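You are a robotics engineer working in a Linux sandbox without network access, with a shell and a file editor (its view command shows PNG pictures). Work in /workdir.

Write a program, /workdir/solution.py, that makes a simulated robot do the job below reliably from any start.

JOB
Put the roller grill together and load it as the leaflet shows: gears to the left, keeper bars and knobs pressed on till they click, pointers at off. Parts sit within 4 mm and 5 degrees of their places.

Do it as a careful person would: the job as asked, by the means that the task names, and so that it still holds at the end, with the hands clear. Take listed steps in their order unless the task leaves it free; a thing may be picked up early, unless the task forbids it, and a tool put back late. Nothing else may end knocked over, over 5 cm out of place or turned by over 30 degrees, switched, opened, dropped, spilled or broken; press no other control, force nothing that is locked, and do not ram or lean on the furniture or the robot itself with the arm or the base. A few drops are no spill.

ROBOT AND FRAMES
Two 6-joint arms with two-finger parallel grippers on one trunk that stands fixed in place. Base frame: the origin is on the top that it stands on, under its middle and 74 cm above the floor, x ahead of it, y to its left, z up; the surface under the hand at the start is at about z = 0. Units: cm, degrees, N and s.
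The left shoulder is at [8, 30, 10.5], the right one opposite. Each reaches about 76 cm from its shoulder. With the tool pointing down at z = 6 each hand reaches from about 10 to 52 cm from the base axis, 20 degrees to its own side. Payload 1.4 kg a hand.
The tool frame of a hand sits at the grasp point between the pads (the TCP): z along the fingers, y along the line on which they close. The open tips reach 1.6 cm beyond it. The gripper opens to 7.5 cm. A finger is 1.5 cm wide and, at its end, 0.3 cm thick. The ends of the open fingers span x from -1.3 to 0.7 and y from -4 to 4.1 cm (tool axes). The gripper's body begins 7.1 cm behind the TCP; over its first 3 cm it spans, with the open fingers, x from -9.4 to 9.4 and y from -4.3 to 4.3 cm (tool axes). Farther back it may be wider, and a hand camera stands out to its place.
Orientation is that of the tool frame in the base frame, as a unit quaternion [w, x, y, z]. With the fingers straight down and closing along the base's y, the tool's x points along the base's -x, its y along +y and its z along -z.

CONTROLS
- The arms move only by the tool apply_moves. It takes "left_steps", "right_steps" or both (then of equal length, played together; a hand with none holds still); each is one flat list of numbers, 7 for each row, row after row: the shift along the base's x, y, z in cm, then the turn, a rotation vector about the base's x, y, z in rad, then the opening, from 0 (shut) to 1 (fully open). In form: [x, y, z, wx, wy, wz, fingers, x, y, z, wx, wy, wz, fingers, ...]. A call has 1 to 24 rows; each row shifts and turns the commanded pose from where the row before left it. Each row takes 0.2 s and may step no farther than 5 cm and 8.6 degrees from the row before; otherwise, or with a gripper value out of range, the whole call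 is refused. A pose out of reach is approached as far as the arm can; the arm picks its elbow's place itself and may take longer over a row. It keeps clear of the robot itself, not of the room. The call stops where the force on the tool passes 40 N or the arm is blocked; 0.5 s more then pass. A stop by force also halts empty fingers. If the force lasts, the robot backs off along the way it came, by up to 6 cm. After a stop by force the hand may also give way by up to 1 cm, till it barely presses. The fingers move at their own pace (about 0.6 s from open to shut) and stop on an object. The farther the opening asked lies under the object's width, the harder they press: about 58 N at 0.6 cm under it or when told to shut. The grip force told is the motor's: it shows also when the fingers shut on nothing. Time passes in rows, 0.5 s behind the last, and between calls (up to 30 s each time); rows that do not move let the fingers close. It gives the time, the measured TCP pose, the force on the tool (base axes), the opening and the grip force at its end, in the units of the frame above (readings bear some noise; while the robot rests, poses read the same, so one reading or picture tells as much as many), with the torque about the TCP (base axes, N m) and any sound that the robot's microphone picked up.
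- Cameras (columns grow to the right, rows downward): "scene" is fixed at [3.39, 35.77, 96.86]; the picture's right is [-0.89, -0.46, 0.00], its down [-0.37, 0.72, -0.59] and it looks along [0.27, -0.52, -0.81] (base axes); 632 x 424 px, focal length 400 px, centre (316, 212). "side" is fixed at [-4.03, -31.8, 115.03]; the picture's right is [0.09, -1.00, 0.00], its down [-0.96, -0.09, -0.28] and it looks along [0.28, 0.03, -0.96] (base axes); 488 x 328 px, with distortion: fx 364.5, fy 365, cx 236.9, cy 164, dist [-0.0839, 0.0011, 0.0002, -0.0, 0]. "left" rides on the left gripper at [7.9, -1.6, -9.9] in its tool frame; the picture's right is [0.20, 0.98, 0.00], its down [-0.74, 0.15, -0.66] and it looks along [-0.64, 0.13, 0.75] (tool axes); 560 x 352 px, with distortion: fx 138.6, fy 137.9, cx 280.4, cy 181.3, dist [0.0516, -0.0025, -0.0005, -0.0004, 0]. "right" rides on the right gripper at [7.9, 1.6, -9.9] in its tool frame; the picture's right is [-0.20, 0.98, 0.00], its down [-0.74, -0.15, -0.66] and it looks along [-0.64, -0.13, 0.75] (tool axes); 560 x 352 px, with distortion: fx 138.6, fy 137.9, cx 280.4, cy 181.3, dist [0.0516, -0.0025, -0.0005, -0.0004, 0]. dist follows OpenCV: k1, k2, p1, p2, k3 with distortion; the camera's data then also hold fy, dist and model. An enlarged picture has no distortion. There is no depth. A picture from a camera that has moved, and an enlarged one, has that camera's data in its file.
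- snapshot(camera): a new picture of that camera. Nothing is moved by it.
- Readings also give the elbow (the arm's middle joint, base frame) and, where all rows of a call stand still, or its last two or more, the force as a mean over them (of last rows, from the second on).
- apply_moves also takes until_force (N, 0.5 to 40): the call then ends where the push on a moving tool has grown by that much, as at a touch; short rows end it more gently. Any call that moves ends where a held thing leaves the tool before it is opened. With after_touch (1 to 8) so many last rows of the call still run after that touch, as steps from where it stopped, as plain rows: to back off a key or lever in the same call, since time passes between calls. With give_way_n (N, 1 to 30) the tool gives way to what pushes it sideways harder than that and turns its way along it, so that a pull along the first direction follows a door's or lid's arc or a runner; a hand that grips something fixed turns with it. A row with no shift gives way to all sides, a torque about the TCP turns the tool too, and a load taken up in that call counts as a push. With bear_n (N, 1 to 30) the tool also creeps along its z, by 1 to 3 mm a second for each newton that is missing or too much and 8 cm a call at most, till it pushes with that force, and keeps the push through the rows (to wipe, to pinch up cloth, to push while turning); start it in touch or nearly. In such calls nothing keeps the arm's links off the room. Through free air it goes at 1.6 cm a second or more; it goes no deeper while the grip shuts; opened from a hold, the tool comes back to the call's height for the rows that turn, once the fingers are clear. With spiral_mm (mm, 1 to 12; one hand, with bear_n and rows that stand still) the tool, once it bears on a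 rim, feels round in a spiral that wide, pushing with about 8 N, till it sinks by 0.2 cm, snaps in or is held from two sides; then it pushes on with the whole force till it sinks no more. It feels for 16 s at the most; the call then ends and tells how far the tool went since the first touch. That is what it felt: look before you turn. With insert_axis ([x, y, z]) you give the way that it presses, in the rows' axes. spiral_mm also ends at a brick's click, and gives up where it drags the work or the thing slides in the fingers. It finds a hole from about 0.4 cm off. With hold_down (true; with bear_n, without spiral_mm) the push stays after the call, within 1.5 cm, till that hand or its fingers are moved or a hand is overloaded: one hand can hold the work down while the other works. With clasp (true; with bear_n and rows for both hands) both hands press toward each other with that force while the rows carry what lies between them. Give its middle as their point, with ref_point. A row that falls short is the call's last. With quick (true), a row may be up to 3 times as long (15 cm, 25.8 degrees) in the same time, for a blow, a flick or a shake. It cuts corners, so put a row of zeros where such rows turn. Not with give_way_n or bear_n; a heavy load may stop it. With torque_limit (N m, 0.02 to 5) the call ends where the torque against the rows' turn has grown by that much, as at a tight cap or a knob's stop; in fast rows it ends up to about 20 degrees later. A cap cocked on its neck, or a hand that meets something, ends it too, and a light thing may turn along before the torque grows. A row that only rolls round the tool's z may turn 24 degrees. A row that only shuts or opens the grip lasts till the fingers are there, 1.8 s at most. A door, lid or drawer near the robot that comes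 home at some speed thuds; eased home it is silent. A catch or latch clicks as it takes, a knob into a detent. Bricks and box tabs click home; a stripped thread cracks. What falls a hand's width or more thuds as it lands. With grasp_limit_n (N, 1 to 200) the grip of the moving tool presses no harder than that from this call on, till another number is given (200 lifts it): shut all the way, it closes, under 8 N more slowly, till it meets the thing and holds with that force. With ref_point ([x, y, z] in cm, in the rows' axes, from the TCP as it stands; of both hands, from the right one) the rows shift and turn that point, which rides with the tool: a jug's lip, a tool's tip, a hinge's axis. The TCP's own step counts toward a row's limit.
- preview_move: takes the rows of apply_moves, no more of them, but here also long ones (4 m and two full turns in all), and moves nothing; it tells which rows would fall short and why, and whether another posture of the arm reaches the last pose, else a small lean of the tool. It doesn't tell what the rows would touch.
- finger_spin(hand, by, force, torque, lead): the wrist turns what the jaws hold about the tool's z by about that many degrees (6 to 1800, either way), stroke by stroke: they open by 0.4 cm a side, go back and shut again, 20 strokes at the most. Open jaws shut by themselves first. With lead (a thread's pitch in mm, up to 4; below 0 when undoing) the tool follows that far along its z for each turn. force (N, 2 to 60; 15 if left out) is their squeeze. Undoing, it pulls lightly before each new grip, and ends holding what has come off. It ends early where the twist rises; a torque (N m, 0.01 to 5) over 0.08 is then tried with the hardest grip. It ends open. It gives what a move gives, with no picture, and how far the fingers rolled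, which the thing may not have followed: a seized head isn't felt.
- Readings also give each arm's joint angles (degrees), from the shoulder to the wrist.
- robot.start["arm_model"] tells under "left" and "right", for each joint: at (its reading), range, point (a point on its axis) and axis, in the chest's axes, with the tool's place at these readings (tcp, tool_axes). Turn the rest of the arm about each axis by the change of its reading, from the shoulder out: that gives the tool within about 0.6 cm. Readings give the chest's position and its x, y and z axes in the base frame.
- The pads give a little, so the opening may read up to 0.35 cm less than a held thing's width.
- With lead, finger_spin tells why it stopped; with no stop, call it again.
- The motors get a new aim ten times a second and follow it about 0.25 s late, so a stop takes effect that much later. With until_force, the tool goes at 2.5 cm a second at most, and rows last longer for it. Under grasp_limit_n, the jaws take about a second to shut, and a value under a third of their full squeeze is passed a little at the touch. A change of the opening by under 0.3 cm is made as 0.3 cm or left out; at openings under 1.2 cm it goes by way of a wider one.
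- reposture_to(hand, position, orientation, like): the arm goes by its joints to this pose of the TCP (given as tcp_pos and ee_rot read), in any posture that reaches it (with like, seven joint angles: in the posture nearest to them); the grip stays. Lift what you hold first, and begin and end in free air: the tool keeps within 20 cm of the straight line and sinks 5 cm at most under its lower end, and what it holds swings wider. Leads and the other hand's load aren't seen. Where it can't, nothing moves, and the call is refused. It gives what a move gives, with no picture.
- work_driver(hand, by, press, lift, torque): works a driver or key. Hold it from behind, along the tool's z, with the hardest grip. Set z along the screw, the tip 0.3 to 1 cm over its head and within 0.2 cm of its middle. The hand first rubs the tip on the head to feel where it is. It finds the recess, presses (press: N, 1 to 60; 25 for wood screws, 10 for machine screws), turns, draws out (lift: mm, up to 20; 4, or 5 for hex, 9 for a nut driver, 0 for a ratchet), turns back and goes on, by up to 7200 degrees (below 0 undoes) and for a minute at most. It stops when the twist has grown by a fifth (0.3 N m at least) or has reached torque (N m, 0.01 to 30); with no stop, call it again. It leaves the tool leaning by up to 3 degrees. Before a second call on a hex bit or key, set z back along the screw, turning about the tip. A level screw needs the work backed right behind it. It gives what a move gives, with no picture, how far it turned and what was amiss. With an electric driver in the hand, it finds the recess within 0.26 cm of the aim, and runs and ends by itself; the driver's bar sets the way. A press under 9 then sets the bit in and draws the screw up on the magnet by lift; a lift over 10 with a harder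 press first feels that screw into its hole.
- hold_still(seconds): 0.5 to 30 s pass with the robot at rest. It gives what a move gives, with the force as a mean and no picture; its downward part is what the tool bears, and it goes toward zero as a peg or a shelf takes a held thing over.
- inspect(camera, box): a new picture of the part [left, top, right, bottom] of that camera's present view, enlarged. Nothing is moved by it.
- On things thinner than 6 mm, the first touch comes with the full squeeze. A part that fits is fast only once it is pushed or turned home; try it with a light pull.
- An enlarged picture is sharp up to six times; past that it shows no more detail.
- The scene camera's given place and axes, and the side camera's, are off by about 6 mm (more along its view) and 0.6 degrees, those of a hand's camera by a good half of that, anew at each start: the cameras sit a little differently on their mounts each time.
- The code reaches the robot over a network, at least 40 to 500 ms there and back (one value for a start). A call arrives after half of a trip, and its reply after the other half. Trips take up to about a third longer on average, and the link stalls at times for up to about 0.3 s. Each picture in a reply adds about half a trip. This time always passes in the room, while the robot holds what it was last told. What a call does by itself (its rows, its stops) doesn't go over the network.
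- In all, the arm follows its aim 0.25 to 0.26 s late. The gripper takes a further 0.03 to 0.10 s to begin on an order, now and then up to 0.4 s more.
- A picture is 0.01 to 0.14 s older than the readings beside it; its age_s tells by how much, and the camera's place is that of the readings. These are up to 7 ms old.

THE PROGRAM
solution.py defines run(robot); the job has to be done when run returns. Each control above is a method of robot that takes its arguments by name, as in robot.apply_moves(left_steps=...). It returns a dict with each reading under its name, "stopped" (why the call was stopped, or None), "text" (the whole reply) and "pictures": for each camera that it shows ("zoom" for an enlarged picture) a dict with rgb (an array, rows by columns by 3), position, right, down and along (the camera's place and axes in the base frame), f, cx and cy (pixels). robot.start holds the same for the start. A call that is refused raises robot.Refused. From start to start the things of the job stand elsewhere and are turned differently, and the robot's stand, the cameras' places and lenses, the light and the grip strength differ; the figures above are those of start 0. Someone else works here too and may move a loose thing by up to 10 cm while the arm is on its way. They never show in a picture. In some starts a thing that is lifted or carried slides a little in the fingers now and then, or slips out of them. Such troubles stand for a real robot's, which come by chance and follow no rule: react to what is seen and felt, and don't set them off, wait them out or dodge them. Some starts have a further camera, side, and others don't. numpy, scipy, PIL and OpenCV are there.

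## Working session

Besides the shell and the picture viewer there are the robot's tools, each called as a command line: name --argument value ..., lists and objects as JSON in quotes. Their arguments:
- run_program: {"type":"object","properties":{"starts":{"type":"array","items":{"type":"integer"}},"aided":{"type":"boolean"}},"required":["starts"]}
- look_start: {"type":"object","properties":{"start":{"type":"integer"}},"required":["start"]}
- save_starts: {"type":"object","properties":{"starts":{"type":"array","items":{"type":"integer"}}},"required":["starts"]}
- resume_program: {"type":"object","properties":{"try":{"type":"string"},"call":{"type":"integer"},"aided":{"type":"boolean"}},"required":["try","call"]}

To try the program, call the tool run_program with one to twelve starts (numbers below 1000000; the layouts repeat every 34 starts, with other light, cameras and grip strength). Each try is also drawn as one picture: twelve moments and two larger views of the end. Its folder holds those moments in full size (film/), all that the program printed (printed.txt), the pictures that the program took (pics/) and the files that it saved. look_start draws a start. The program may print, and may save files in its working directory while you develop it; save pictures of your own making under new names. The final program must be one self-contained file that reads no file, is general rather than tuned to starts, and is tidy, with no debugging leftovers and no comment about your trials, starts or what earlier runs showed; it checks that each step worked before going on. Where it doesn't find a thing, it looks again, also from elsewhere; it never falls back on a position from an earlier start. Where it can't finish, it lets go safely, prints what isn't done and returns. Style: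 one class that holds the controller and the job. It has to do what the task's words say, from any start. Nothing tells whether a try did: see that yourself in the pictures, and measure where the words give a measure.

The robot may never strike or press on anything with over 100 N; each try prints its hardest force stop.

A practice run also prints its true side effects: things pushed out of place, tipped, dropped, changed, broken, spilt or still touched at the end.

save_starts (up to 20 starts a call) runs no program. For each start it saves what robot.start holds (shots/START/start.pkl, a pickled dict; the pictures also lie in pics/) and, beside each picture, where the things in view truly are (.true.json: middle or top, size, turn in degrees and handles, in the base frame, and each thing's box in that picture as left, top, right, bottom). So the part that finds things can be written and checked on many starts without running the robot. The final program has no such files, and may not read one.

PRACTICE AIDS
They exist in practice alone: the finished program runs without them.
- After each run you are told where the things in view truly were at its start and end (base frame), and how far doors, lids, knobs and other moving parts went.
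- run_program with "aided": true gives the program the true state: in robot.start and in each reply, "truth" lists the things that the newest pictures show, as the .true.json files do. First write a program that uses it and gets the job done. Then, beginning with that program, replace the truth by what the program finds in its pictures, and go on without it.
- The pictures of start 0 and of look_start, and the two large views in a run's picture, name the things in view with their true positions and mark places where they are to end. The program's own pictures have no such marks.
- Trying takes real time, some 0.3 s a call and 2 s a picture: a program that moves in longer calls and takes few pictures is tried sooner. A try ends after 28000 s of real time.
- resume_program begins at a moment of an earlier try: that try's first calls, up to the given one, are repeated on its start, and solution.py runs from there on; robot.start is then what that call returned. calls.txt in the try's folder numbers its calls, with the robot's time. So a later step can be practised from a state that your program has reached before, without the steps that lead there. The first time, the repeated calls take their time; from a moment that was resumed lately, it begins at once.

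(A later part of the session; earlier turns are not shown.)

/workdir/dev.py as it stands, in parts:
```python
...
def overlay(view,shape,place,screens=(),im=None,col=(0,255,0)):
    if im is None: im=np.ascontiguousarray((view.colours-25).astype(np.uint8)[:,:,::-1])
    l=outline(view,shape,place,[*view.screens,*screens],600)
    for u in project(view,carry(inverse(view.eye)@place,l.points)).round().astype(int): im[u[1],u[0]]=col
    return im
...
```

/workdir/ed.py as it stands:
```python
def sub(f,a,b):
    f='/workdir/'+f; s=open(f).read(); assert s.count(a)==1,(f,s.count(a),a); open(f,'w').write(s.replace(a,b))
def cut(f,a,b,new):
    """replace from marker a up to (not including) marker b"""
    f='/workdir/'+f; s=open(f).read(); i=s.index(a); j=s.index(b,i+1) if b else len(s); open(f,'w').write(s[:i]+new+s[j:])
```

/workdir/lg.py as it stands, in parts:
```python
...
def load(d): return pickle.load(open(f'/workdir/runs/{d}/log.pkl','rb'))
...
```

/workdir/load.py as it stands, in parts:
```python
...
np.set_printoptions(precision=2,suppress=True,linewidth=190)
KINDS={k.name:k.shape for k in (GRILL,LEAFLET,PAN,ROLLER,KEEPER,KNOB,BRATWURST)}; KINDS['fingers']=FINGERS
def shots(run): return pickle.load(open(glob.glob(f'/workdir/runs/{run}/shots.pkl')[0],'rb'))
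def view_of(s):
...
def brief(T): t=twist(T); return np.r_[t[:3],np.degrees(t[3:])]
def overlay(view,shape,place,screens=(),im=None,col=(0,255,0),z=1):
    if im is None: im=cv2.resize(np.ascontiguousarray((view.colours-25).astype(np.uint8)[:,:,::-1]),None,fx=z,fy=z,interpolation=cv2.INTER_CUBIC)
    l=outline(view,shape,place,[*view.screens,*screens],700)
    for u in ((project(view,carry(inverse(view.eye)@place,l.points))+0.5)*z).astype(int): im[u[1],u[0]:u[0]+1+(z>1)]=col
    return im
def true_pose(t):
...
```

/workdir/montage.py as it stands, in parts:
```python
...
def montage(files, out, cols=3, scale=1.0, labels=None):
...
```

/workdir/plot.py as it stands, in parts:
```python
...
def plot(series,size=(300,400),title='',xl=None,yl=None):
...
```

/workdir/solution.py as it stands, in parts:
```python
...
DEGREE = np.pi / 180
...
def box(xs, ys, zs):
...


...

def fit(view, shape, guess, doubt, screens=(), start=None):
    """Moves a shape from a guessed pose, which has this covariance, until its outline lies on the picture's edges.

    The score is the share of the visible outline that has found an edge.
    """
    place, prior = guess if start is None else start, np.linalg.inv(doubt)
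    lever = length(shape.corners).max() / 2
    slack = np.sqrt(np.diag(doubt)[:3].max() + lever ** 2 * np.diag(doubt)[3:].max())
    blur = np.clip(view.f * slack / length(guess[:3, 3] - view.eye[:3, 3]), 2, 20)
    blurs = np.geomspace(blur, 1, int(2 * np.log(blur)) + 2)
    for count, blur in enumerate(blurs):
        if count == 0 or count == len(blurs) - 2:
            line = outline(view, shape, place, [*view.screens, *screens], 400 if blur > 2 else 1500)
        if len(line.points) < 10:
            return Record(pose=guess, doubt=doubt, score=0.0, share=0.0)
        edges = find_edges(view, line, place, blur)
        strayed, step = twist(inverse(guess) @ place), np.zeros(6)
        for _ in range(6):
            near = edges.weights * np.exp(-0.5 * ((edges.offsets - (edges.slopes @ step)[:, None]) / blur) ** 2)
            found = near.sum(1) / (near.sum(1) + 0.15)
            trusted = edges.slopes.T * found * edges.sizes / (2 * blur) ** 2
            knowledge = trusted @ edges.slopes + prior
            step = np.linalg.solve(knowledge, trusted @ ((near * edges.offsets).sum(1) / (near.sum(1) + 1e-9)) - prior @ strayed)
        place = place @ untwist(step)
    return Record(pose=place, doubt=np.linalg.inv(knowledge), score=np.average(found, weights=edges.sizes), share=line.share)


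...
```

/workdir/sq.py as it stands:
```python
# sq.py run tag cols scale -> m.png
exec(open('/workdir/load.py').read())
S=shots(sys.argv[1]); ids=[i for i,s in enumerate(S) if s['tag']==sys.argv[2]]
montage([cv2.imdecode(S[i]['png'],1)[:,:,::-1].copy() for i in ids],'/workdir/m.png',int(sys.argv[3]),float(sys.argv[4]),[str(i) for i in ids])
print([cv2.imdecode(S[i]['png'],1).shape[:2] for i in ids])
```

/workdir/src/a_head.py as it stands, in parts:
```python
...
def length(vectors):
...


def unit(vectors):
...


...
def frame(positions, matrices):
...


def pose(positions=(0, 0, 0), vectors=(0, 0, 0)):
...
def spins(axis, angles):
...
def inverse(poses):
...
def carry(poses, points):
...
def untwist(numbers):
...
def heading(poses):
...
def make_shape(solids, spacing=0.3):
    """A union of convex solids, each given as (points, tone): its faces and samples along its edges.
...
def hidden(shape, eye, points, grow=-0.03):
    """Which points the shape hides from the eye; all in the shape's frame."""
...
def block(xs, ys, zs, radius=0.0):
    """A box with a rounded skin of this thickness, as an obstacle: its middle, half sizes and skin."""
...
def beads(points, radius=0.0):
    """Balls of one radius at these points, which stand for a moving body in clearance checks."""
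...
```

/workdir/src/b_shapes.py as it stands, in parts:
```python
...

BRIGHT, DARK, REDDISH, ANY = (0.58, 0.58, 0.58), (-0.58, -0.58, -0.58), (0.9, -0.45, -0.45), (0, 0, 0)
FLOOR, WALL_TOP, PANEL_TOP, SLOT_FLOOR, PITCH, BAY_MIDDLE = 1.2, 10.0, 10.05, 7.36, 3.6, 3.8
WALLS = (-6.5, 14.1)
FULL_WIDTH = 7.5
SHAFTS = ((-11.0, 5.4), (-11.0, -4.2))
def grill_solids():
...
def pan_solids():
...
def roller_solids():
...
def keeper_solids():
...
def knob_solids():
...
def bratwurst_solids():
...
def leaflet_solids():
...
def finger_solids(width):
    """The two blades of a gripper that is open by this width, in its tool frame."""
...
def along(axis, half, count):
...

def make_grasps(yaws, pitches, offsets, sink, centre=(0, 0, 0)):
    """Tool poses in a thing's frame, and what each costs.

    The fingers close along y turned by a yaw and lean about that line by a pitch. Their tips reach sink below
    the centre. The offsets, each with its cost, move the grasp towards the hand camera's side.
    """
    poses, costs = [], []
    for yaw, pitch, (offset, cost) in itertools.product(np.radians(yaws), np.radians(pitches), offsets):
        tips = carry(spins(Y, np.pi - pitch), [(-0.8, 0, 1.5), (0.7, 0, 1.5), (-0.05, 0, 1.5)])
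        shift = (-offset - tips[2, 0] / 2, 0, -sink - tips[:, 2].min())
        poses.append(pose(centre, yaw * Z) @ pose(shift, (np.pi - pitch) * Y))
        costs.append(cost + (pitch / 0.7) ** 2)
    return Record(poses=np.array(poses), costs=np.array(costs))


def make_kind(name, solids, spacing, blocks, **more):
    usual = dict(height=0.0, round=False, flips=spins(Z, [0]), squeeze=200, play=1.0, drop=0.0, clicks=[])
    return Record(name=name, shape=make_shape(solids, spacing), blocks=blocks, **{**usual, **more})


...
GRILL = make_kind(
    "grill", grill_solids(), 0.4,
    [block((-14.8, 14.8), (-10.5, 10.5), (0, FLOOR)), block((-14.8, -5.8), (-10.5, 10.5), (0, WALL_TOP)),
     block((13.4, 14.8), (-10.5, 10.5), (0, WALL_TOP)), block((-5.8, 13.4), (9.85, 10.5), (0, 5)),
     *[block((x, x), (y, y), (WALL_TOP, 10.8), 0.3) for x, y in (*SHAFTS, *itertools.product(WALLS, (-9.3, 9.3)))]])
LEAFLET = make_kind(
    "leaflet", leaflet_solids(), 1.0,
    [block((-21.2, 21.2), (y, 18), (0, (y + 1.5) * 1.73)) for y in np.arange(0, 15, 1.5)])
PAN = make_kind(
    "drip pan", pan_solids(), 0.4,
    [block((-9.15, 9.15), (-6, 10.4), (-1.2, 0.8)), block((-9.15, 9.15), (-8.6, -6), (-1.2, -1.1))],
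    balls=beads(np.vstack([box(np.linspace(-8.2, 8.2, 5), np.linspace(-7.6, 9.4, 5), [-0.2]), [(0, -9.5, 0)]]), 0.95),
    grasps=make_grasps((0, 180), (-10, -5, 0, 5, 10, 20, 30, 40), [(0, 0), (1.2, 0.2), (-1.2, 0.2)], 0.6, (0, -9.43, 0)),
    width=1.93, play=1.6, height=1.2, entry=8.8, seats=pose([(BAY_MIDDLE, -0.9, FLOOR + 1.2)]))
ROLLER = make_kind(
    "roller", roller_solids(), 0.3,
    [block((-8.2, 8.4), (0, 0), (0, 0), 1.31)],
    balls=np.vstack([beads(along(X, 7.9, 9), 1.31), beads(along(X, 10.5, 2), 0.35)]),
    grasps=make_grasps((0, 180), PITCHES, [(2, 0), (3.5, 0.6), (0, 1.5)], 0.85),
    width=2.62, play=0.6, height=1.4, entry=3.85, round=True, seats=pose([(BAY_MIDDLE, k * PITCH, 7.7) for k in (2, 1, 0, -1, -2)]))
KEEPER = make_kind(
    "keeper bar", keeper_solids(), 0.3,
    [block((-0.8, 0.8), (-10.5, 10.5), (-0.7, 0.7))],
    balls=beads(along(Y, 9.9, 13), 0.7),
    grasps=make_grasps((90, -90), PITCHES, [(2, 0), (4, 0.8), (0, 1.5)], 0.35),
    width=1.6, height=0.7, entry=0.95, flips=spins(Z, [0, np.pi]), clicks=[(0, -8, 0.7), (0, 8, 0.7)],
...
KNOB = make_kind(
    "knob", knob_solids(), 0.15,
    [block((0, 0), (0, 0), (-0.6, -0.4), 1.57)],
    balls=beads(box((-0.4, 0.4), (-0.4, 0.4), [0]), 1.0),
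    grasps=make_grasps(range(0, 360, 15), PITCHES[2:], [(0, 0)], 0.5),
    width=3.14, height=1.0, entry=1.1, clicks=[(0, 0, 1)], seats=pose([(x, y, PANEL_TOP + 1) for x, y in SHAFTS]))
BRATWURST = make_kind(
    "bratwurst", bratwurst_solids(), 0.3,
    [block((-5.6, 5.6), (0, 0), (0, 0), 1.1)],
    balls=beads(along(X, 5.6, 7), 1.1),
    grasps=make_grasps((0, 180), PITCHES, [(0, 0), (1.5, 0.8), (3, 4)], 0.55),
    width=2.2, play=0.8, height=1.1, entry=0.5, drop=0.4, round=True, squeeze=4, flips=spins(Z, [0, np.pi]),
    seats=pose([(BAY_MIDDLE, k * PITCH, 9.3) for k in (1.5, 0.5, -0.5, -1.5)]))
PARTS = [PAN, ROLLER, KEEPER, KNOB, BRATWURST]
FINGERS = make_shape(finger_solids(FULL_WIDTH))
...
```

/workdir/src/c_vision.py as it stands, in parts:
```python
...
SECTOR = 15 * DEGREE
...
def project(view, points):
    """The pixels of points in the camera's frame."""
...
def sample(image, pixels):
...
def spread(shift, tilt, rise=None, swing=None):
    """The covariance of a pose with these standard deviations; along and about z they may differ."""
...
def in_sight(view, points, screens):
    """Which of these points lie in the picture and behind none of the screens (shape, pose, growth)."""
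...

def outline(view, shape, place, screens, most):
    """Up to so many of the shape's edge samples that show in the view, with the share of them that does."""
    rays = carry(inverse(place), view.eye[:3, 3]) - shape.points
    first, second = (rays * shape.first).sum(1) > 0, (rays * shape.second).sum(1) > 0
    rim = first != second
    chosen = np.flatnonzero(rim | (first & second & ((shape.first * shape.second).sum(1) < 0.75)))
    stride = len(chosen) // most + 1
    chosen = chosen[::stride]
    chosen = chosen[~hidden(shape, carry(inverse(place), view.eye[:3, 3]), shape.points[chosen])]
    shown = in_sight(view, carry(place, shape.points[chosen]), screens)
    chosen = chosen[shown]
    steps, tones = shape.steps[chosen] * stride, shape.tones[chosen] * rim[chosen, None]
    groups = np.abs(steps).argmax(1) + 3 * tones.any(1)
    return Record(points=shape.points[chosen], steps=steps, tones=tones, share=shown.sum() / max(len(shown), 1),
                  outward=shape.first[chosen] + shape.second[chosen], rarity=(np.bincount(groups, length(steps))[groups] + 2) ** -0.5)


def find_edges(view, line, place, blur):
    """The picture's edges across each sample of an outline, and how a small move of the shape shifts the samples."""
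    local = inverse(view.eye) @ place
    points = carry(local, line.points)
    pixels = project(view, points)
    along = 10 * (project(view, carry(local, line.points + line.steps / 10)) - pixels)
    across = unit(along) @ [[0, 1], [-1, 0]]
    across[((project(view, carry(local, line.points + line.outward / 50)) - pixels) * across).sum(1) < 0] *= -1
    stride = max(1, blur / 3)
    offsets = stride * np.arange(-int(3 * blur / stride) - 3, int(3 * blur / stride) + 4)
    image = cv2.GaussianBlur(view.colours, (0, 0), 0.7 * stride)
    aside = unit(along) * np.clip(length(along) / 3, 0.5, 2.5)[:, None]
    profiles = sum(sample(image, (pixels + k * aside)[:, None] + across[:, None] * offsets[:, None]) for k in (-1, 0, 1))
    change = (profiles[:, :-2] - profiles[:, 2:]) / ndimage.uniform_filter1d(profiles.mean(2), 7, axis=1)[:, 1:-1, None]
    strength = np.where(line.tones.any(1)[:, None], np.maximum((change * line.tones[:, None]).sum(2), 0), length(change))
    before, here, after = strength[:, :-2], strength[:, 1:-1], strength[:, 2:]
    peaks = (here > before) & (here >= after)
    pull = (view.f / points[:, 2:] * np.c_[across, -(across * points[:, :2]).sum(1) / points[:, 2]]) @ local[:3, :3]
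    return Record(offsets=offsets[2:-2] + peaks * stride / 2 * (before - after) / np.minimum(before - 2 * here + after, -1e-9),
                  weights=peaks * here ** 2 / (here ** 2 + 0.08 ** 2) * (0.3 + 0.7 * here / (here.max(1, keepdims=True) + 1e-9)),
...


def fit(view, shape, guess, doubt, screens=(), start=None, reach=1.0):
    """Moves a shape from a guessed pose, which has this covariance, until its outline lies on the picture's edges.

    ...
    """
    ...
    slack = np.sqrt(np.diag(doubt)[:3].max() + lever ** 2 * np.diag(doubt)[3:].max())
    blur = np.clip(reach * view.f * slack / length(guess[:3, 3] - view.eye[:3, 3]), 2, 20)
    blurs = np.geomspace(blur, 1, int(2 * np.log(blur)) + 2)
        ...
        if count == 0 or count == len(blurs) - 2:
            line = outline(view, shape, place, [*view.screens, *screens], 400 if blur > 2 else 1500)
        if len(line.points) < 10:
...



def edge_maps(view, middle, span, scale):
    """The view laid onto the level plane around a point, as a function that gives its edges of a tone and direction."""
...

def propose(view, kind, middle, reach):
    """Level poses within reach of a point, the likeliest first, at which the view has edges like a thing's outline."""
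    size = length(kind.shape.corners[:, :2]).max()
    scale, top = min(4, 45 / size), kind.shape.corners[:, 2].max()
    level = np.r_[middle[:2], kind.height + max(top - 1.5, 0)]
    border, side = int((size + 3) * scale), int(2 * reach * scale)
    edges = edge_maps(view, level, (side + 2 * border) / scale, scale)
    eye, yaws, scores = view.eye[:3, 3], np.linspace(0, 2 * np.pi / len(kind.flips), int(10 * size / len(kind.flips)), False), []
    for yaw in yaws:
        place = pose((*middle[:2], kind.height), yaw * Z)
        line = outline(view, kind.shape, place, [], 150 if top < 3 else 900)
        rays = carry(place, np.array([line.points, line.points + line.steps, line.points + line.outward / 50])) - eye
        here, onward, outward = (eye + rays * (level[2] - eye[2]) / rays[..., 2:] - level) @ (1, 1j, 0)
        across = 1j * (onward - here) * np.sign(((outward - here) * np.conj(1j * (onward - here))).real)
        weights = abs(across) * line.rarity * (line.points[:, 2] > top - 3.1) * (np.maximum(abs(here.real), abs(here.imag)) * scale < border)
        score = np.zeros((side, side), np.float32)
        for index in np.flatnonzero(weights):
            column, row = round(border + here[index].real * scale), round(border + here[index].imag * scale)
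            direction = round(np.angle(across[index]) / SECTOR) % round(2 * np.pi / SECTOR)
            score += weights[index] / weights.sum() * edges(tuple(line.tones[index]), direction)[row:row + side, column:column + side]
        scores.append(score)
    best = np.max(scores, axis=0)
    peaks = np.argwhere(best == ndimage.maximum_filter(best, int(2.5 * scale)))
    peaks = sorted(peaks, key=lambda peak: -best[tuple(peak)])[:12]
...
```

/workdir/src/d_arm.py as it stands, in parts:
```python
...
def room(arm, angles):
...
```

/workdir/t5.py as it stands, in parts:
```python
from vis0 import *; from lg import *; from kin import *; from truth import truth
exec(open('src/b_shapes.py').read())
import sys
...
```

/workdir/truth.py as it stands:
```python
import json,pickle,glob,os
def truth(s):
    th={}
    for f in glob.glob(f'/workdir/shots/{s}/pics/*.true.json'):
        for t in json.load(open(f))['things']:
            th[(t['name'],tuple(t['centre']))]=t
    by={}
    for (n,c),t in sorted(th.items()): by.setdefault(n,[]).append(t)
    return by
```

```bash
cd /workdir && python - <<'EOF'
from ed import *
sub('src/c_vision.py',"def fit(view, shape, guess, doubt, screens=(), start=None, reach=1.0):","def fit(view, shape, guess, doubt, screens=(), start=None):")
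sub('src/c_vision.py',"blur = np.clip(reach * view.f * slack /","blur = np.clip(view.f * slack /")
cut('src/c_vision.py','def propose(',None,'''def propose(view, kind, middle, reach):
    """Level poses at a point's height and near it, the likeliest first, at which the view has edges like a thing's outline."""
    size, top = length(kind.shape.corners[:, :2]).max(), kind.shape.corners[:, 2].max()
    scale, level, eye = min(4, 40 / size), middle + max(top - 1.5, 0) * Z, view.eye[:3, 3]
    border, side = int((size + 3) * scale), int(2 * reach * scale)
    edges = edge_maps(view, level, (side + 2 * border) / scale, scale)
    yaws = np.linspace(0, 2 * np.pi / len(kind.flips), int(10 * size / len(kind.flips)), endpoint=False)
    scores = np.zeros((len(yaws), side, side), np.float32)
    for score, place in zip(scores, pose(middle, yaws[:, None] * Z)):
        line = outline(kind.shape, carry(inverse(place), eye), 70 * max(top, 2))
        rays = carry(place, np.array([line.points, line.points + line.steps, line.points + line.outward / 50])) - eye
        here, onward, outward = (eye + rays * (level[2] - eye[2]) / rays[..., 2:] - level) @ (1, 1j, 0)
        across = 1j * (onward - here) * np.sign(((outward - here) / (onward - here)).imag)
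        weights = abs(across) * line.rarity * (line.points[:, 2] > top - 3.1) * (abs(here) * scale < border)
        for index in np.flatnonzero(weights):
            column, row = round(border + here[index].real * scale), round(border + here[index].imag * scale)
            direction = round(np.angle(across[index]) / SECTOR) % round(2 * np.pi / SECTOR)
            score += weights[index] / weights.sum() * edges(tuple(line.tones[index]), direction)[row:row + side, column:column + side]
    window = (len(yaws) // 3, int(3 * scale), int(3 * scale))
    peaks = np.argwhere((scores > 0.5) & (scores == ndimage.maximum_filter(scores, window, mode=("wrap", "nearest", "nearest"))))
    peaks = peaks[np.argsort(-scores[tuple(peaks.T)])]
    return pose(middle + (peaks[:, ::-1] - side / 2) * (1, 1, 0) / scale, yaws[peaks[:, :1]] * Z)
''')
cut('src/c_vision.py','def outline(','def find_edges','''def outline(shape, eye, most):
    """Up to so many of the shape's edge samples that show from an eye in its frame.

    Edges of a rare direction or tone tell the most, so they get more weight.
    """
    rays = eye - shape.points
    first, second = (rays * shape.first).sum(1) > 0, (rays * shape.second).sum(1) > 0
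    rim = first != second
    chosen = np.flatnonzero(rim | (first & second & ((shape.first * shape.second).sum(1) < 0.75)))
    stride = int(len(chosen) / most) + 1
    chosen = chosen[::stride]
    chosen = chosen[~hidden(shape, eye, shape.points[chosen])]
    steps, tones = shape.steps[chosen] * stride, shape.tones[chosen] * rim[chosen, None]
    groups = np.abs(steps).argmax(1) + 3 * tones.any(1)
    return Record(points=shape.points[chosen], steps=steps, tones=tones, outward=shape.first[chosen] + shape.second[chosen],
                  rarity=(np.bincount(groups, length(steps))[groups] + 2) ** -0.5)


def seen_outline(view, shape, place, screens, most):
    """The part of a shape's outline that the view shows, with its share of the whole."""
    line = outline(shape, carry(inverse(place), view.eye[:3, 3]), most)
    shown = in_sight(view, carry(place, line.points), [*view.screens, *screens])
    return Record(share=shown.sum() / max(len(shown), 1), **{name: values[shown] for name, values in vars(line).items()})


''')
sub('src/c_vision.py',"line = outline(view, shape, place, [*view.screens, *screens], 400","line = seen_outline(view, shape, place, screens, 400")
sub('load.py',"l=outline(view,shape,place,[*view.screens,*screens],700)","l=seen_outline(view,shape,place,screens,700)")
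sub('dev.py',"l=outline(view,shape,place,[*view.screens,*screens],600)","l=seen_outline(view,shape,place,screens,600)")
EOF
cat > d6.py <<'EOF'
exec(open('/workdir/load.py').read()); cv2.setNumThreads(1)
from truth import truth
for st in map(int,sys.argv[1:]):
    S=shots(f'022_start{st}'); P=true_pose(truth(st%34)['roller grill'][0]); out=[]; t0=time.time(); sc=[]
    for i,s in enumerate(S[:8]):
        if s['fits'] and s['fits'][0]['name']=='fingers': continue
        v=view_of(s); mid=np.array([35,0,0.]) if s['tag']=='first' else P[:3,3]+(4,4,0)
        pr=propose(v,GRILL,mid,28); E=[brief(inverse(P)@Q) for Q in pr]
        k=[j for j,e in enumerate(E) if length(e[:2])<5 and abs(e[5])<15]
        out.append(f"{k[0]}/{len(pr)}" if k else f'MISS({seen_outline(v,GRILL.shape,P,[],400).share:.1f})')
    for s in S:
        for f in s['fits']:
            if f['name']=='grill' and f['score']>0.7: sc.append(fit(view_of(s),GRILL.shape,f['pose'],spread(0.1,0.005)).score)
    print(st,' '.join(out),f'{time.time()-t0:.0f}s','new scores',np.percentile(sc,[0,50,100]),flush=True)
EOF
python d6.py 102 104 106 109 110 112 > a.txt & python d6.py 114 116 119 123 128 131 > b.txt; wait; cat a.txt b.txt | cut -c1-170
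```

```text
102 0/1 0/1 MISS(0.8) MISS(0.7) 0/1 0/1 31s new scores [0.78 0.8  0.81]
104 MISS(0.8) 0/2 MISS(0.9) MISS(0.8) MISS(0.7) 0/1 36s new scores [0.77 0.81 0.83]
106 0/1 0/2 0/1 MISS(0.7) 0/1 MISS(0.6) 39s new scores [0.76 0.79 0.82]
109 MISS(0.9) 0/1 MISS(0.9) MISS(0.8) 0/2 MISS(0.6) 38s new scores [0.75 0.79 0.82]
110 0/3 0/3 0/1 0/2 0/2 MISS(0.7) 48s new scores [0.74 0.78 0.82]
112 0/1 0/1 MISS(0.7) MISS(0.6) MISS(0.8) MISS(0.8) 34s new scores [0.79 0.82 0.83]
114 MISS(0.7) 0/1 MISS(0.9) MISS(0.6) MISS(0.7) MISS(0.8) 34s new scores [0.76 0.79 0.81]
116 MISS(0.6) MISS(0.4) MISS(0.6) MISS(0.8) 0/1 MISS(0.7) 38s new scores [0.77 0.81 0.82]
119 MISS(0.9) 0/4 0/1 MISS(0.6) 0/2 MISS(0.7) 34s new scores [0.75 0.8  0.82]
123 MISS(0.7) 0/1 0/1 MISS(0.8) MISS(0.7) MISS(0.8) 31s new scores [0.77 0.8  0.82]
128 0/1 0/1 MISS(0.9) MISS(0.6) MISS(0.7) MISS(0.7) 36s new scores [0.75 0.8  0.83]
131 MISS(0.8) 0/3 0/1 0/1 0/3 MISS(0.7) 32s new scores [0.75 0.78 0.8 ]
```

```bash
cd /workdir && cat >> src/c_vision.py <<'EOF'


def spot_grill(view):
    """The two rough poses of the grill that go with the biggest red patch over the table, its control box."""
    xs, ys = np.meshgrid(np.arange(8, 62, 0.5), np.arange(-50, 50, 0.5))
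    points = np.dstack([xs, ys, np.full(xs.shape, 8.5)])
    red, green, blue = np.moveaxis(sample(view.colours, project(view, carry(inverse(view.eye), points))), -1, 0)
    shown = in_sight(view, points.reshape(-1, 3), []).reshape(xs.shape)
    patches = ndimage.label(ndimage.binary_opening(shown & (red > 1.7 * green) & (red > 1.5 * blue), iterations=2))[0]
    sizes = np.bincount(patches.ravel(), patches.ravel() > 0)
    if sizes.max() < 250:
        return []
    centre, sides, angle = cv2.minAreaRect(points[patches == sizes.argmax(), :2].astype(np.float32))
    return [pose((*centre, 0), np.radians(angle + 90 * (sides[0] > sides[1]) + flip) * Z) @ pose(11 * X) for flip in (0, 180)]
EOF
cat > d6.py <<'EOF'
exec(open('/workdir/load.py').read()); cv2.setNumThreads(1)
from truth import truth
for st in map(int,sys.argv[1:]):
    S=shots(f'022_start{st}'); P=true_pose(truth(st%34)['roller grill'][0]); out=[]; t0=time.time(); sc=[]
    for i,s in enumerate(S[:18]):
        if s['fits'] and s['fits'][0]['name']!='grill': continue
        v=view_of(s)
        E=[brief(inverse(P)@Q) for Q in spot_grill(v)]
        e=min(E,key=lambda e:abs(e[5])) if E else None
        out.append(f"{length(e[:2]):.0f}/{e[5]:.0f}" if E else f'MISS({seen_outline(v,GRILL.shape,P,[],400).share:.1f})')
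    print(st,' '.join(out),f'{time.time()-t0:.0f}s',flush=True)
EOF
python d6.py 102 104 106 109 110 112 > a.txt & python d6.py 114 116 119 123 128 131 > b.txt; wait; cat a.txt b.txt | cut -c1-170
```

```text
102 1/3 2/-1 MISS(0.8) 4/-1 5/-1 1/-1 4/-1 MISS(0.9) 1/1 1/-1 1/-1 6/-21 2/-1 1/1 1s
104 1/1 2/1 0/-0 2/-0 2/1 MISS(0.8) MISS(0.8) MISS(0.8) 2/5 2/1 1/-1 1/-3 1/1 1/-0 0s
106 1/-1 3/-0 1/-1 3/-1 4/-1 MISS(0.6) 1/-1 MISS(0.8) MISS(0.8) 4/-0 1/-1 1/-2 1/-3 1/-0 0s
109 0/-4 5/7 MISS(0.9) 0/-4 1/1 MISS(0.6) 2/1 2/-2 MISS(0.8) MISS(0.8) 1/-2 0/-3 0/-3 3/1 1s
110 3/4 1/2 3/4 1/2 3/-0 MISS(0.7) 1/-1 1/2 MISS(0.8) 1/1 3/-0 1/-0 4/0 3/-6 0s
112 1/1 5/-3 1/0 3/-0 3/-1 MISS(0.8) 3/-0 1/0 MISS(0.7) 2/-0 1/-2 1/-1 1/-0 1/-1 1s
114 1/-3 1/-1 3/-3 1/-2 MISS(0.7) MISS(0.8) MISS(0.8) MISS(0.8) MISS(0.8) 1/-1 1/-1 2/0 9/21 3/-0 0s
116 5/1 MISS(0.4) MISS(0.6) MISS(0.8) 1/1 1/1 1/1 1/1 0/-7 2/1 2/1 3/3 2/1 3/-4 0s
119 6/-2 3/-0 3/-2 0/-2 3/1 MISS(0.7) MISS(0.8) 1/-0 3/-2 MISS(0.8) MISS(0.7) MISS(0.8) 2/0 2/0 0s
123 4/-2 4/2 2/-1 3/2 1/-0 2/2 2/-1 MISS(0.8) MISS(0.8) MISS(0.8) 1/-1 1/-0 1/2 1/-2 0s
128 1/-0 2/-2 MISS(0.9) 4/-2 1/-0 1/-2 2/-2 1/0 MISS(0.8) 0/-2 1/-2 1/-2 3/9 1/-2 0s
131 2/-1 1/1 4/0 1/-1 1/-1 5/3 MISS(0.7) 1/-1 1/3 1/-1 4/-1 MISS(0.7) 5/-1 1/-1 0s
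```

```bash
cd /workdir && python sq.py 022_start114 cal 6 0.46
```

```text
[(350, 560), (350, 560), (350, 560), (350, 560), (350, 560), (350, 560), (350, 560), (350, 560), (350, 560), (350, 560), (350, 560), (350, 560), (350, 560), (350, 560), (350, 560), (350, 560)]
```

View /workdir/m.png

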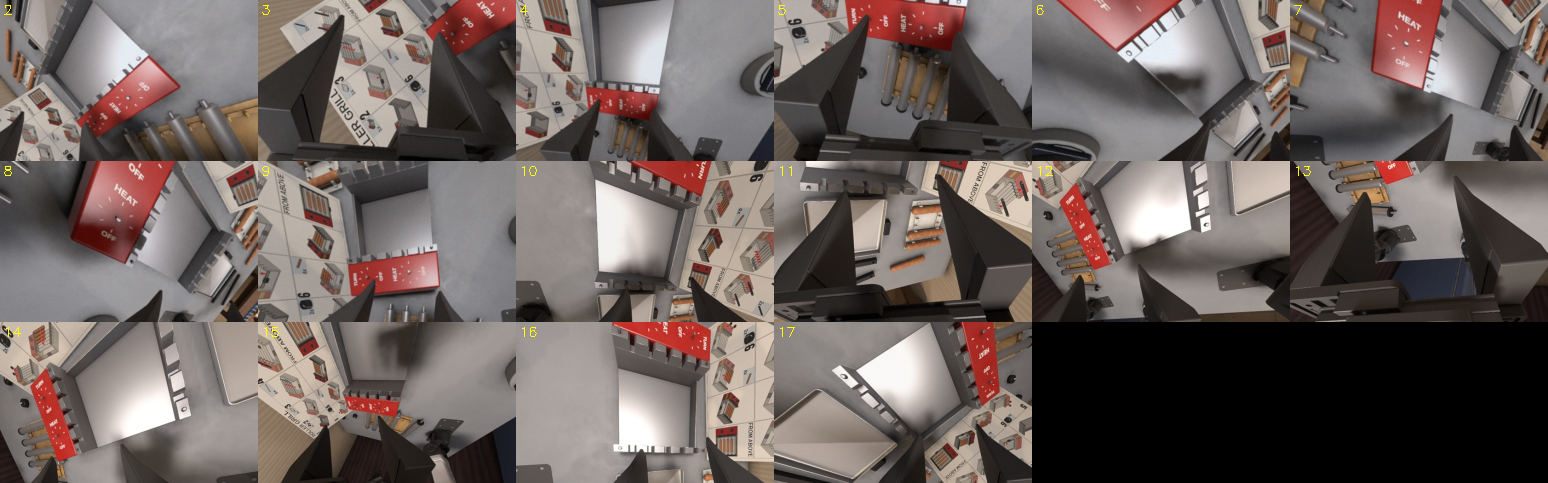

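```bash
cd /workdir && python - <<'EOF'
from ed import *
cut('src/c_vision.py',"    red, green, blue = np.moveaxis","    sizes = np.bincount",'''    colours = np.log(sample(view.colours, project(view, carry(inverse(view.eye), points))))
    shown = in_sight(view, points.reshape(-1, 3), []).reshape(xs.shape)
    red, green, blue = np.moveaxis(colours - np.median(colours[shown], axis=0), -1, 0)
    patches = ndimage.label(ndimage.binary_opening(shown & (red - green > 0.25) & (red - green > 2.5 * (green - blue)), iterations=2))[0]
''')
EOF
python d6.py 102 104 106 109 110 112 > a.txt & python d6.py 114 116 119 123 128 131 > b.txt; wait; cat a.txt b.txt | cut -c1-170
```

```text
102 2/3 1/2 4/2 4/1 4/-1 1/1 2/-1 1/1 1/2 1/-1 0/-1 6/-21 2/-1 1/-1 1s
104 1/0 2/1 1/-1 3/-1 1/-0 2/-0 MISS(0.8) 3/-0 1/1 2/-1 1/-1 1/-1 1/1 1/-0 1s
106 1/-1 3/-2 1/-1 1/0 3/-0 MISS(0.6) 1/-1 MISS(0.8) MISS(0.8) 4/0 1/-0 1/-0 1/-0 2/-0 1s
109 1/-4 4/3 1/-3 0/-3 1/-3 MISS(0.6) 1/1 2/-1 MISS(0.8) MISS(0.8) 1/-2 0/-2 1/1 3/1 1s
110 3/4 1/2 3/4 1/2 3/1 MISS(0.7) 1/1 1/0 MISS(0.8) 1/0 1/-0 1/-0 4/0 2/-6 1s
112 0/1 5/-2 1/0 0/-0 3/0 3/-0 3/-1 1/0 MISS(0.7) 1/-1 1/-0 1/-0 1/-0 1/-1 0s
114 2/-3 1/-1 1/-3 0/-4 MISS(0.7) 2/-2 1/-0 2/-0 MISS(0.8) 1/-1 1/-1 2/-1 5/4 3/-1 1s
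116 5/1 MISS(0.4) MISS(0.6) 4/1 1/1 1/1 1/1 1/1 0/-7 2/1 2/1 2/1 2/1 2/-2 1s
119 3/-2 3/-2 3/-2 1/-2 4/-2 MISS(0.7) 4/-2 1/-0 3/-2 4/4 MISS(0.7) 3/2 2/0 1/0 1s
123 3/-2 4/2 2/-2 2/2 1/-0 2/2 2/-1 3/2 MISS(0.8) MISS(0.8) 1/-0 1/2 1/2 0/-1 1s
128 1/-2 2/-2 3/-2 4/-2 1/-2 1/0 2/-2 2/-2 MISS(0.8) 0/-2 0/-2 1/-2 5/15 1/-2 1s
131 3/-4 1/3 4/1 1/0 1/1 4/-1 10/21 1/-1 1/1 2/-3 4/-2 MISS(0.7) 5/-1 1/-1 0s
```

```bash
cd /workdir && python - <<'EOF'
from ed import *
sub('src/b_shapes.py','''PARTS = [PAN''','''REST = make_kind(
    "roller rest", [(box((-7.5, 7.5), (-12, 12), (-0.35, 0.35)), WOODEN)], 0.4,
    [block((-7.5, 7.5), (-12, 12), (-0.35, 0.35)), *[block((x - 0.7, x + 0.7), (-11.8, 11.8), (0, 2.45)) for x in (-6, 6)]],
    height=0.35, count=1, flips=spins(Z, [0, np.pi]))
BOARD = make_kind(
    "sausage board", [(box((-6, 6), (-9, 9), (-0.3, 0.3)), BRIGHT)], 0.4,
    [block((-6, 6), (-9, 9), (-0.3, 0.3)), *[block((x - 0.5, x + 0.5), (-9, 9), (0, 1.9)) for x in (-4, 4)]],
    height=0.3, count=1, flips=spins(Z, [0, np.pi]))
PARTS = [PAN''')
sub('src/b_shapes.py','BRIGHT, DARK, REDDISH, ANY = (0.58, 0.58, 0.58), (-0.58, -0.58, -0.58), (0.9, -0.45, -0.45), (0, 0, 0)','BRIGHT, DARK, ANY = (0.58, 0.58, 0.58), (-0.58, -0.58, -0.58), (0, 0, 0)\nREDDISH, WOODEN = (0.9, -0.45, -0.45), (0.8, 0.1, -0.9)')
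sub('src/b_shapes.py','usual = dict(height=0.0,','usual = dict(height=0.0, raised=0.0, lean=0.01,')
sub('src/b_shapes.py','height=1.4, entry','height=1.4, raised=1.3, entry')
sub('src/b_shapes.py','height=1.1, entry','height=1.1, raised=1.0, lean=0.05, entry')
sub('src/c_vision.py','(scores > 0.5)','(scores > 0.35)')
EOF
cat > d7.py <<'EOF'
exec(open('/workdir/load.py').read()); cv2.setNumThreads(1)
from truth import truth
NAMES={'bratwurst':BRATWURST,'drip pan':PAN,'keeper bar':KEEPER,'dial knob':KNOB,'steel roller':ROLLER,'roller rest':REST,'sausage board':BOARD}
rng=np.random.default_rng(0)
def best_fit(view, shape, guess, doubt, screens=(), tries=1, enough=0.78):
    best = fit(view, shape, guess, doubt, screens)
    for k in range(tries - 1):
        if 0.4+0.04*k<best.score < enough:
            start = guess @ untwist(rng.multivariate_normal(np.zeros(6), doubt))
            best = max(best, fit(view, shape, guess, doubt, screens, start), key=lambda item: item.score)
    return best
for st in map(int,sys.argv[1:]):
    S=shots(f'022_start{st}'); tr=truth(st%34); out=[]
    for i,s in enumerate(S):
        if s['tag']!='survey': continue
        v=view_of(s); v.screens+=[(GRILL.shape,s['grill'],0.3),(LEAFLET.shape,s['leaflet'],0.3)]
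        for name,kind in NAMES.items():
            T=[s['gauge']@true_pose(t) for t in tr.get(name,[])]; size=length(kind.shape.corners).max(); fs=[]
            for h in {kind.height,kind.height+kind.raised}:
                for Q in propose(v,kind,s['target']+h*Z,22)[:10]:
                    fs.append(best_fit(v,kind.shape,Q,spread(0.35,kind.lean,0.25,0.35/size),tries=5))
            for f in sorted(fs,key=lambda f:-f.score):
                if f.score<0.6: break
                sh=seen_outline(v,kind.shape,f.pose,[],400).share
                errs=[brief(inverse(P@F)@f.pose) for P in T for F in kind.flips]
                e=min(errs,key=lambda e:length(e[:2])+abs(e[5])/60) if errs else np.full(6,99.)
                if sh<0.3 or (sh<0.5*f.share): continue
                out.append(dict(st=st,view=i,name=name,score=f.score,share=sh,pose=f.pose,err=e,true=length(e[:2])<2.2 and abs(e[5])<10,known=bool(T)))
                if f.score>0.7: v.screens.append((kind.shape,f.pose,0.2))
    pickle.dump(out,open(f'ver_{st}.pkl','wb'))
EOF
cat > d4.py <<'EOF'
exec(open('/workdir/load.py').read())
from plot import plot
A=sum([pickle.load(open(f,'rb')) for f in sorted(glob.glob('ver_*.pkl'))],[]); ims=[]
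for name in sorted({a['name'] for a in A}):
    B=[a for a in A if a['name']==name]
    ims.append(plot([([a['score'] for a in B if a['true']==t]+[0.6],[a['share'] for a in B if a['true']==t]+[0.3],0) for t in (1,0)],(330,390),name,(0.6,0.9),(0.3,1.0)))
montage(ims,'/workdir/m.png',4,1)
EOF
(python d7.py 102 104 106 109 110 112 & python d7.py 114 116 119 123 128 131; wait; python d4.py) > d7.out 2>&1 &
sleep 5; cat d7.out
```

```text
(no output)
```

```bash
cd /workdir
sleep 420; cat d7.out; ls -la ver_*.pkl | head -20
```

```text
-rw-r--r-- 1 agent agent 27696 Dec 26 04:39 ver_102.pkl
-rw-r--r-- 1 agent agent 29773 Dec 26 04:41 ver_104.pkl
-rw-r--r-- 1 agent agent 34736 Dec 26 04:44 ver_106.pkl
-rw-r--r-- 1 agent agent 55154 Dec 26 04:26 ver_109.pkl
-rw-r--r-- 1 agent agent 73606 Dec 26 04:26 ver_110.pkl
-rw-r--r-- 1 agent agent 70298 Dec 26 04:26 ver_112.pkl
-rw-r--r-- 1 agent agent 31097 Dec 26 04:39 ver_114.pkl
-rw-r--r-- 1 agent agent 35738 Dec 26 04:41 ver_116.pkl
-rw-r--r-- 1 agent agent 32554 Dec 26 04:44 ver_119.pkl
-rw-r--r-- 1 agent agent 67043 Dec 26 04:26 ver_123.pkl
-rw-r--r-- 1 agent agent 56661 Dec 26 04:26 ver_128.pkl
-rw-r--r-- 1 agent agent 47042 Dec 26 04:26 ver_131.pkl
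```

```bash
cd /workdir && cp -r src old/src_ctx3 && python - <<'EOF'
from ed import *
cut('src/b_shapes.py','def make_grasps(',None,'''def make_grasps(centre, width, yaws, pitches, offsets, sink):
    """Ways to hold a thing where it is so wide, each as (tool pose in its frame, width, cost).

    The fingers close along y turned by a yaw and lean about that line by a pitch. Their tips reach sink below
    the centre. The offsets, each with its cost, move the grasp towards the hand camera's side.
    """
    grasps = []
    for yaw, pitch, (offset, cost) in itertools.product(np.radians(yaws), np.radians(pitches), offsets):
        tips = carry(spins(Y, np.pi - pitch), [(-0.8, 0, 1.5), (0.7, 0, 1.5), (-0.05, 0, 1.5)])
        shift = (-offset - tips[2, 0] / 2, 0, -sink - tips[:, 2].min())
        grasps.append((pose(centre, yaw * Z) @ pose(shift, (np.pi - pitch) * Y), width, cost + (pitch / 0.7) ** 2))
    return grasps


def stack_grasps(grasps):
    return Record(**dict(zip(("poses", "widths", "costs"), map(np.array, zip(*grasps)))))


def pan_grasps():
    """By the handle, or at a higher cost by a wall."""
    grasps = make_grasps((0, -9.43, 0), 2.0, (0, 180), (-10, -5, 0, 5, 10, 20, 30, 40), [(0, 0), (1.2, 0.2), (-1.2, 0.2)], 0.6)
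    for centre, yaw in (((-9.05, 0.9, 0), 90), ((9.05, 0.9, 0), 90), ((0, 10.3, 0), 0)):
        grasps += make_grasps(centre, 0.2, (yaw, yaw + 180), (-15, 0, 15, 30), [(0, 2), (4, 3), (-4, 3)], 0.55)
    return grasps


def make_kind(name, solids, spacing, blocks, grasps=(), **more):
    """A kind of thing. Beside its shape and the blocks that stand for it as an obstacle, it has:

    height, raised, lean: how high its middle lies over the table, how much higher on a stand, and how unevenly;
    flips, round: the turns that leave it the same, and whether any turn about its x axis does;
    balls: what stands for it in a hand; gap, play: how much wider the fingers open to take it and to let it go;
    seats, stops: its places in the grill, and the offsets from them at which it is lined up on the way in;
    drop: how far over its seat it is let go; clicks: whether it is pressed home.
    """
    usual = dict(height=0.0, raised=0.0, lean=0.01, flips=spins(Z, [0]), round=False, squeeze=200, gap=1.5, play=1.0, drop=0.0, clicks=False)
    return Record(name=name, shape=make_shape(solids, spacing), blocks=blocks, grasps=stack_grasps(grasps), **{**usual, **more})


PITCHES = (-30, -20, -10, 0, 8, 16, 24, 32, 39, 45)
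BOTH_WAYS = spins(Z, [0, np.pi])
GRILL = make_kind(
    "grill", grill_solids(), 0.4,
    [block((-14.8, 14.8), (-10.5, 10.5), (0, FLOOR)), block((-14.8, -5.8), (-10.5, 10.5), (0, WALL_TOP)),
     block((13.4, 14.8), (-10.5, 10.5), (0, WALL_TOP)), block((-5.8, 13.4), (9.85, 10.5), (0, 5)),
     *[block((x, x), (y, y), (WALL_TOP, 10.8), 0.3) for x, y in (*SHAFTS, *itertools.product(WALLS, (-9.3, 9.3)))]])
LEAFLET = make_kind(
    "leaflet", leaflet_solids(), 1.0,
    [block((-21.2, 21.2), (y, 18), (0, (y + 1.5) * 1.73)) for y in np.arange(0, 15, 1.5)])
REST = make_kind(
    "roller rest", [(box((-7.5, 7.5), (-12, 12), (-0.35, 0.35)), WOODEN)], 0.4,
    [block((-7.5, 7.5), (-12, 12), (-0.35, 0.35)), *[block((x - 0.7, x + 0.7), (-11.8, 11.8), (0, 2.45)) for x in (-6, 6)]],
    height=0.35, flips=BOTH_WAYS)
BOARD = make_kind(
    "sausage board", [(box((-6, 6), (-9, 9), (-0.3, 0.3)), BRIGHT)], 0.4,
    [block((-6, 6), (-9, 9), (-0.3, 0.3)), *[block((x - 0.5, x + 0.5), (-9, 9), (0, 1.9)) for x in (-4, 4)]],
    height=0.3, flips=BOTH_WAYS)
PAN = make_kind(
    "drip pan", pan_solids(), 0.4, [block((-9.15, 9.15), (-8.6, 10.4), (-1.2, 0.8)), block((-2.2, 2.2), (-10.4, -8.6), (-1.2, 1.2))],
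    pan_grasps(), height=1.2, play=1.6,
    balls=beads(np.vstack([box(np.linspace(-8.2, 8.2, 5), np.linspace(-7.6, 9.4, 5), [-0.2]), [(0, -9.5, 0)]]), 0.95),
    seats=pose([(BAY_MIDDLE, -0.9, FLOOR + 1.2)]), stops=[(0, -1.2, 9.3), (0, -1.2, 4.8), (0, -1.2, 0.9), (0, 0, 0.6)])
ROLLER = make_kind(
    "roller", roller_solids(), 0.3, [block((-8.2, 8.4), (0, 0), (0, 0), 1.31)],
    make_grasps((0, 0, 0), 2.6, (0, 180), PITCHES, [(2, 0), (3.5, 0.6), (0, 1.5)], 0.85), height=1.4, raised=1.3, round=True, play=0.6,
    balls=np.vstack([beads(along(X, 7.9, 9), 1.31), beads(along(X, 10.5, 2), 0.35)]),
    seats=pose([(BAY_MIDDLE, k * PITCH, 7.7) for k in (2, 1, 0, -1, -2)]), stops=[(0, 0, 4.15)])
KEEPER = make_kind(
    "keeper bar", keeper_solids(), 0.3, [block((-0.8, 0.8), (-10.5, 10.5), (-0.7, 0.7))],
    make_grasps((0, 0, 0), 1.6, (90, -90), PITCHES, [(2, 0), (4, 0.8), (0, 1.5)], 0.35), height=0.7, flips=BOTH_WAYS, clicks=True,
    balls=beads(along(Y, 9.9, 13), 0.7), seats=pose([(x, 0, WALL_TOP + 0.7) for x in WALLS]), stops=[(0, 0, 1.25)])
KNOB = make_kind(
    "knob", knob_solids(), 0.15, [block((0, 0), (0, 0), (-0.6, -0.4), 1.57)],
    make_grasps((0, 0, 0), 3.1, range(0, 360, 15), PITCHES[2:], [(0, 0)], 0.5), height=1.0, clicks=True,
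    balls=beads(box((-0.4, 0.4), (-0.4, 0.4), [0]), 1.0), seats=pose([(x, y, PANEL_TOP + 1) for x, y in SHAFTS]), stops=[(0, 0, 1.4)])
BRATWURST = make_kind(
    "bratwurst", bratwurst_solids(), 0.3, [block((-5.6, 5.6), (0, 0), (0, 0), 1.1)],
    make_grasps((0, 0, 0), 2.2, (0, 180), PITCHES, [(0, 0), (1.5, 0.8), (-1.5, 1), (3, 4), (-3, 4)], 0.55),
    height=1.1, raised=1.0, lean=0.05, flips=BOTH_WAYS, round=True, squeeze=4, gap=0.9, play=0.8, drop=0.35,
    balls=beads(along(X, 5.6, 7), 1.1), seats=pose([(BAY_MIDDLE, k * PITCH, 9.3) for k in (1.5, 0.5, -0.5, -1.5)]), stops=[(0, 0, 1)])
PARTS = [PAN, ROLLER, KEEPER, KNOB, BRATWURST]
STANDS = [REST, BOARD]
FINGERS = make_kind("fingers", finger_solids(FULL_WIDTH), 0.3, [])
ROOM = [block((75, 99), (-200, 200), (0, 200)), block((-3, -3), (0, 0), (0, 60), 6)]


def make_thing(kind, place):
    """A thing in the room. Once it is in the grill, seat is its pose there."""
    return Record(kind=kind, pose=place, seat=None, failures=[])


def levelled(kind, place):
    """The pose without a round thing's idle turn about its own axis, or without a flat thing's slight, unreal tilt."""
    if kind.round:
        side = unit(np.cross(Z, place[:3, 0]))
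        return frame(place[:3, 3], np.c_[place[:3, 0], side, np.cross(place[:3, 0], side)])
    return pose(place[:3, 3], heading(place) * Z) if place[2, 2] > np.cos(4 * DEGREE) else place


def alike(kind):
    """The turns that leave a thing looking the same."""
    return (kind.flips[:, None] @ spins(X, np.radians(range(-60, 61, 10) if kind.round else [0]))).reshape(-1, 4, 4)


''')
sub('load.py',"KINDS['fingers']=FINGERS","KINDS.update({k.name:k.shape for k in (FINGERS,REST,BOARD)})")
EOF
sleep 200; cat d7.out; ls -la ver_*.pkl | grep -c "04:2"
```

```text
2
```

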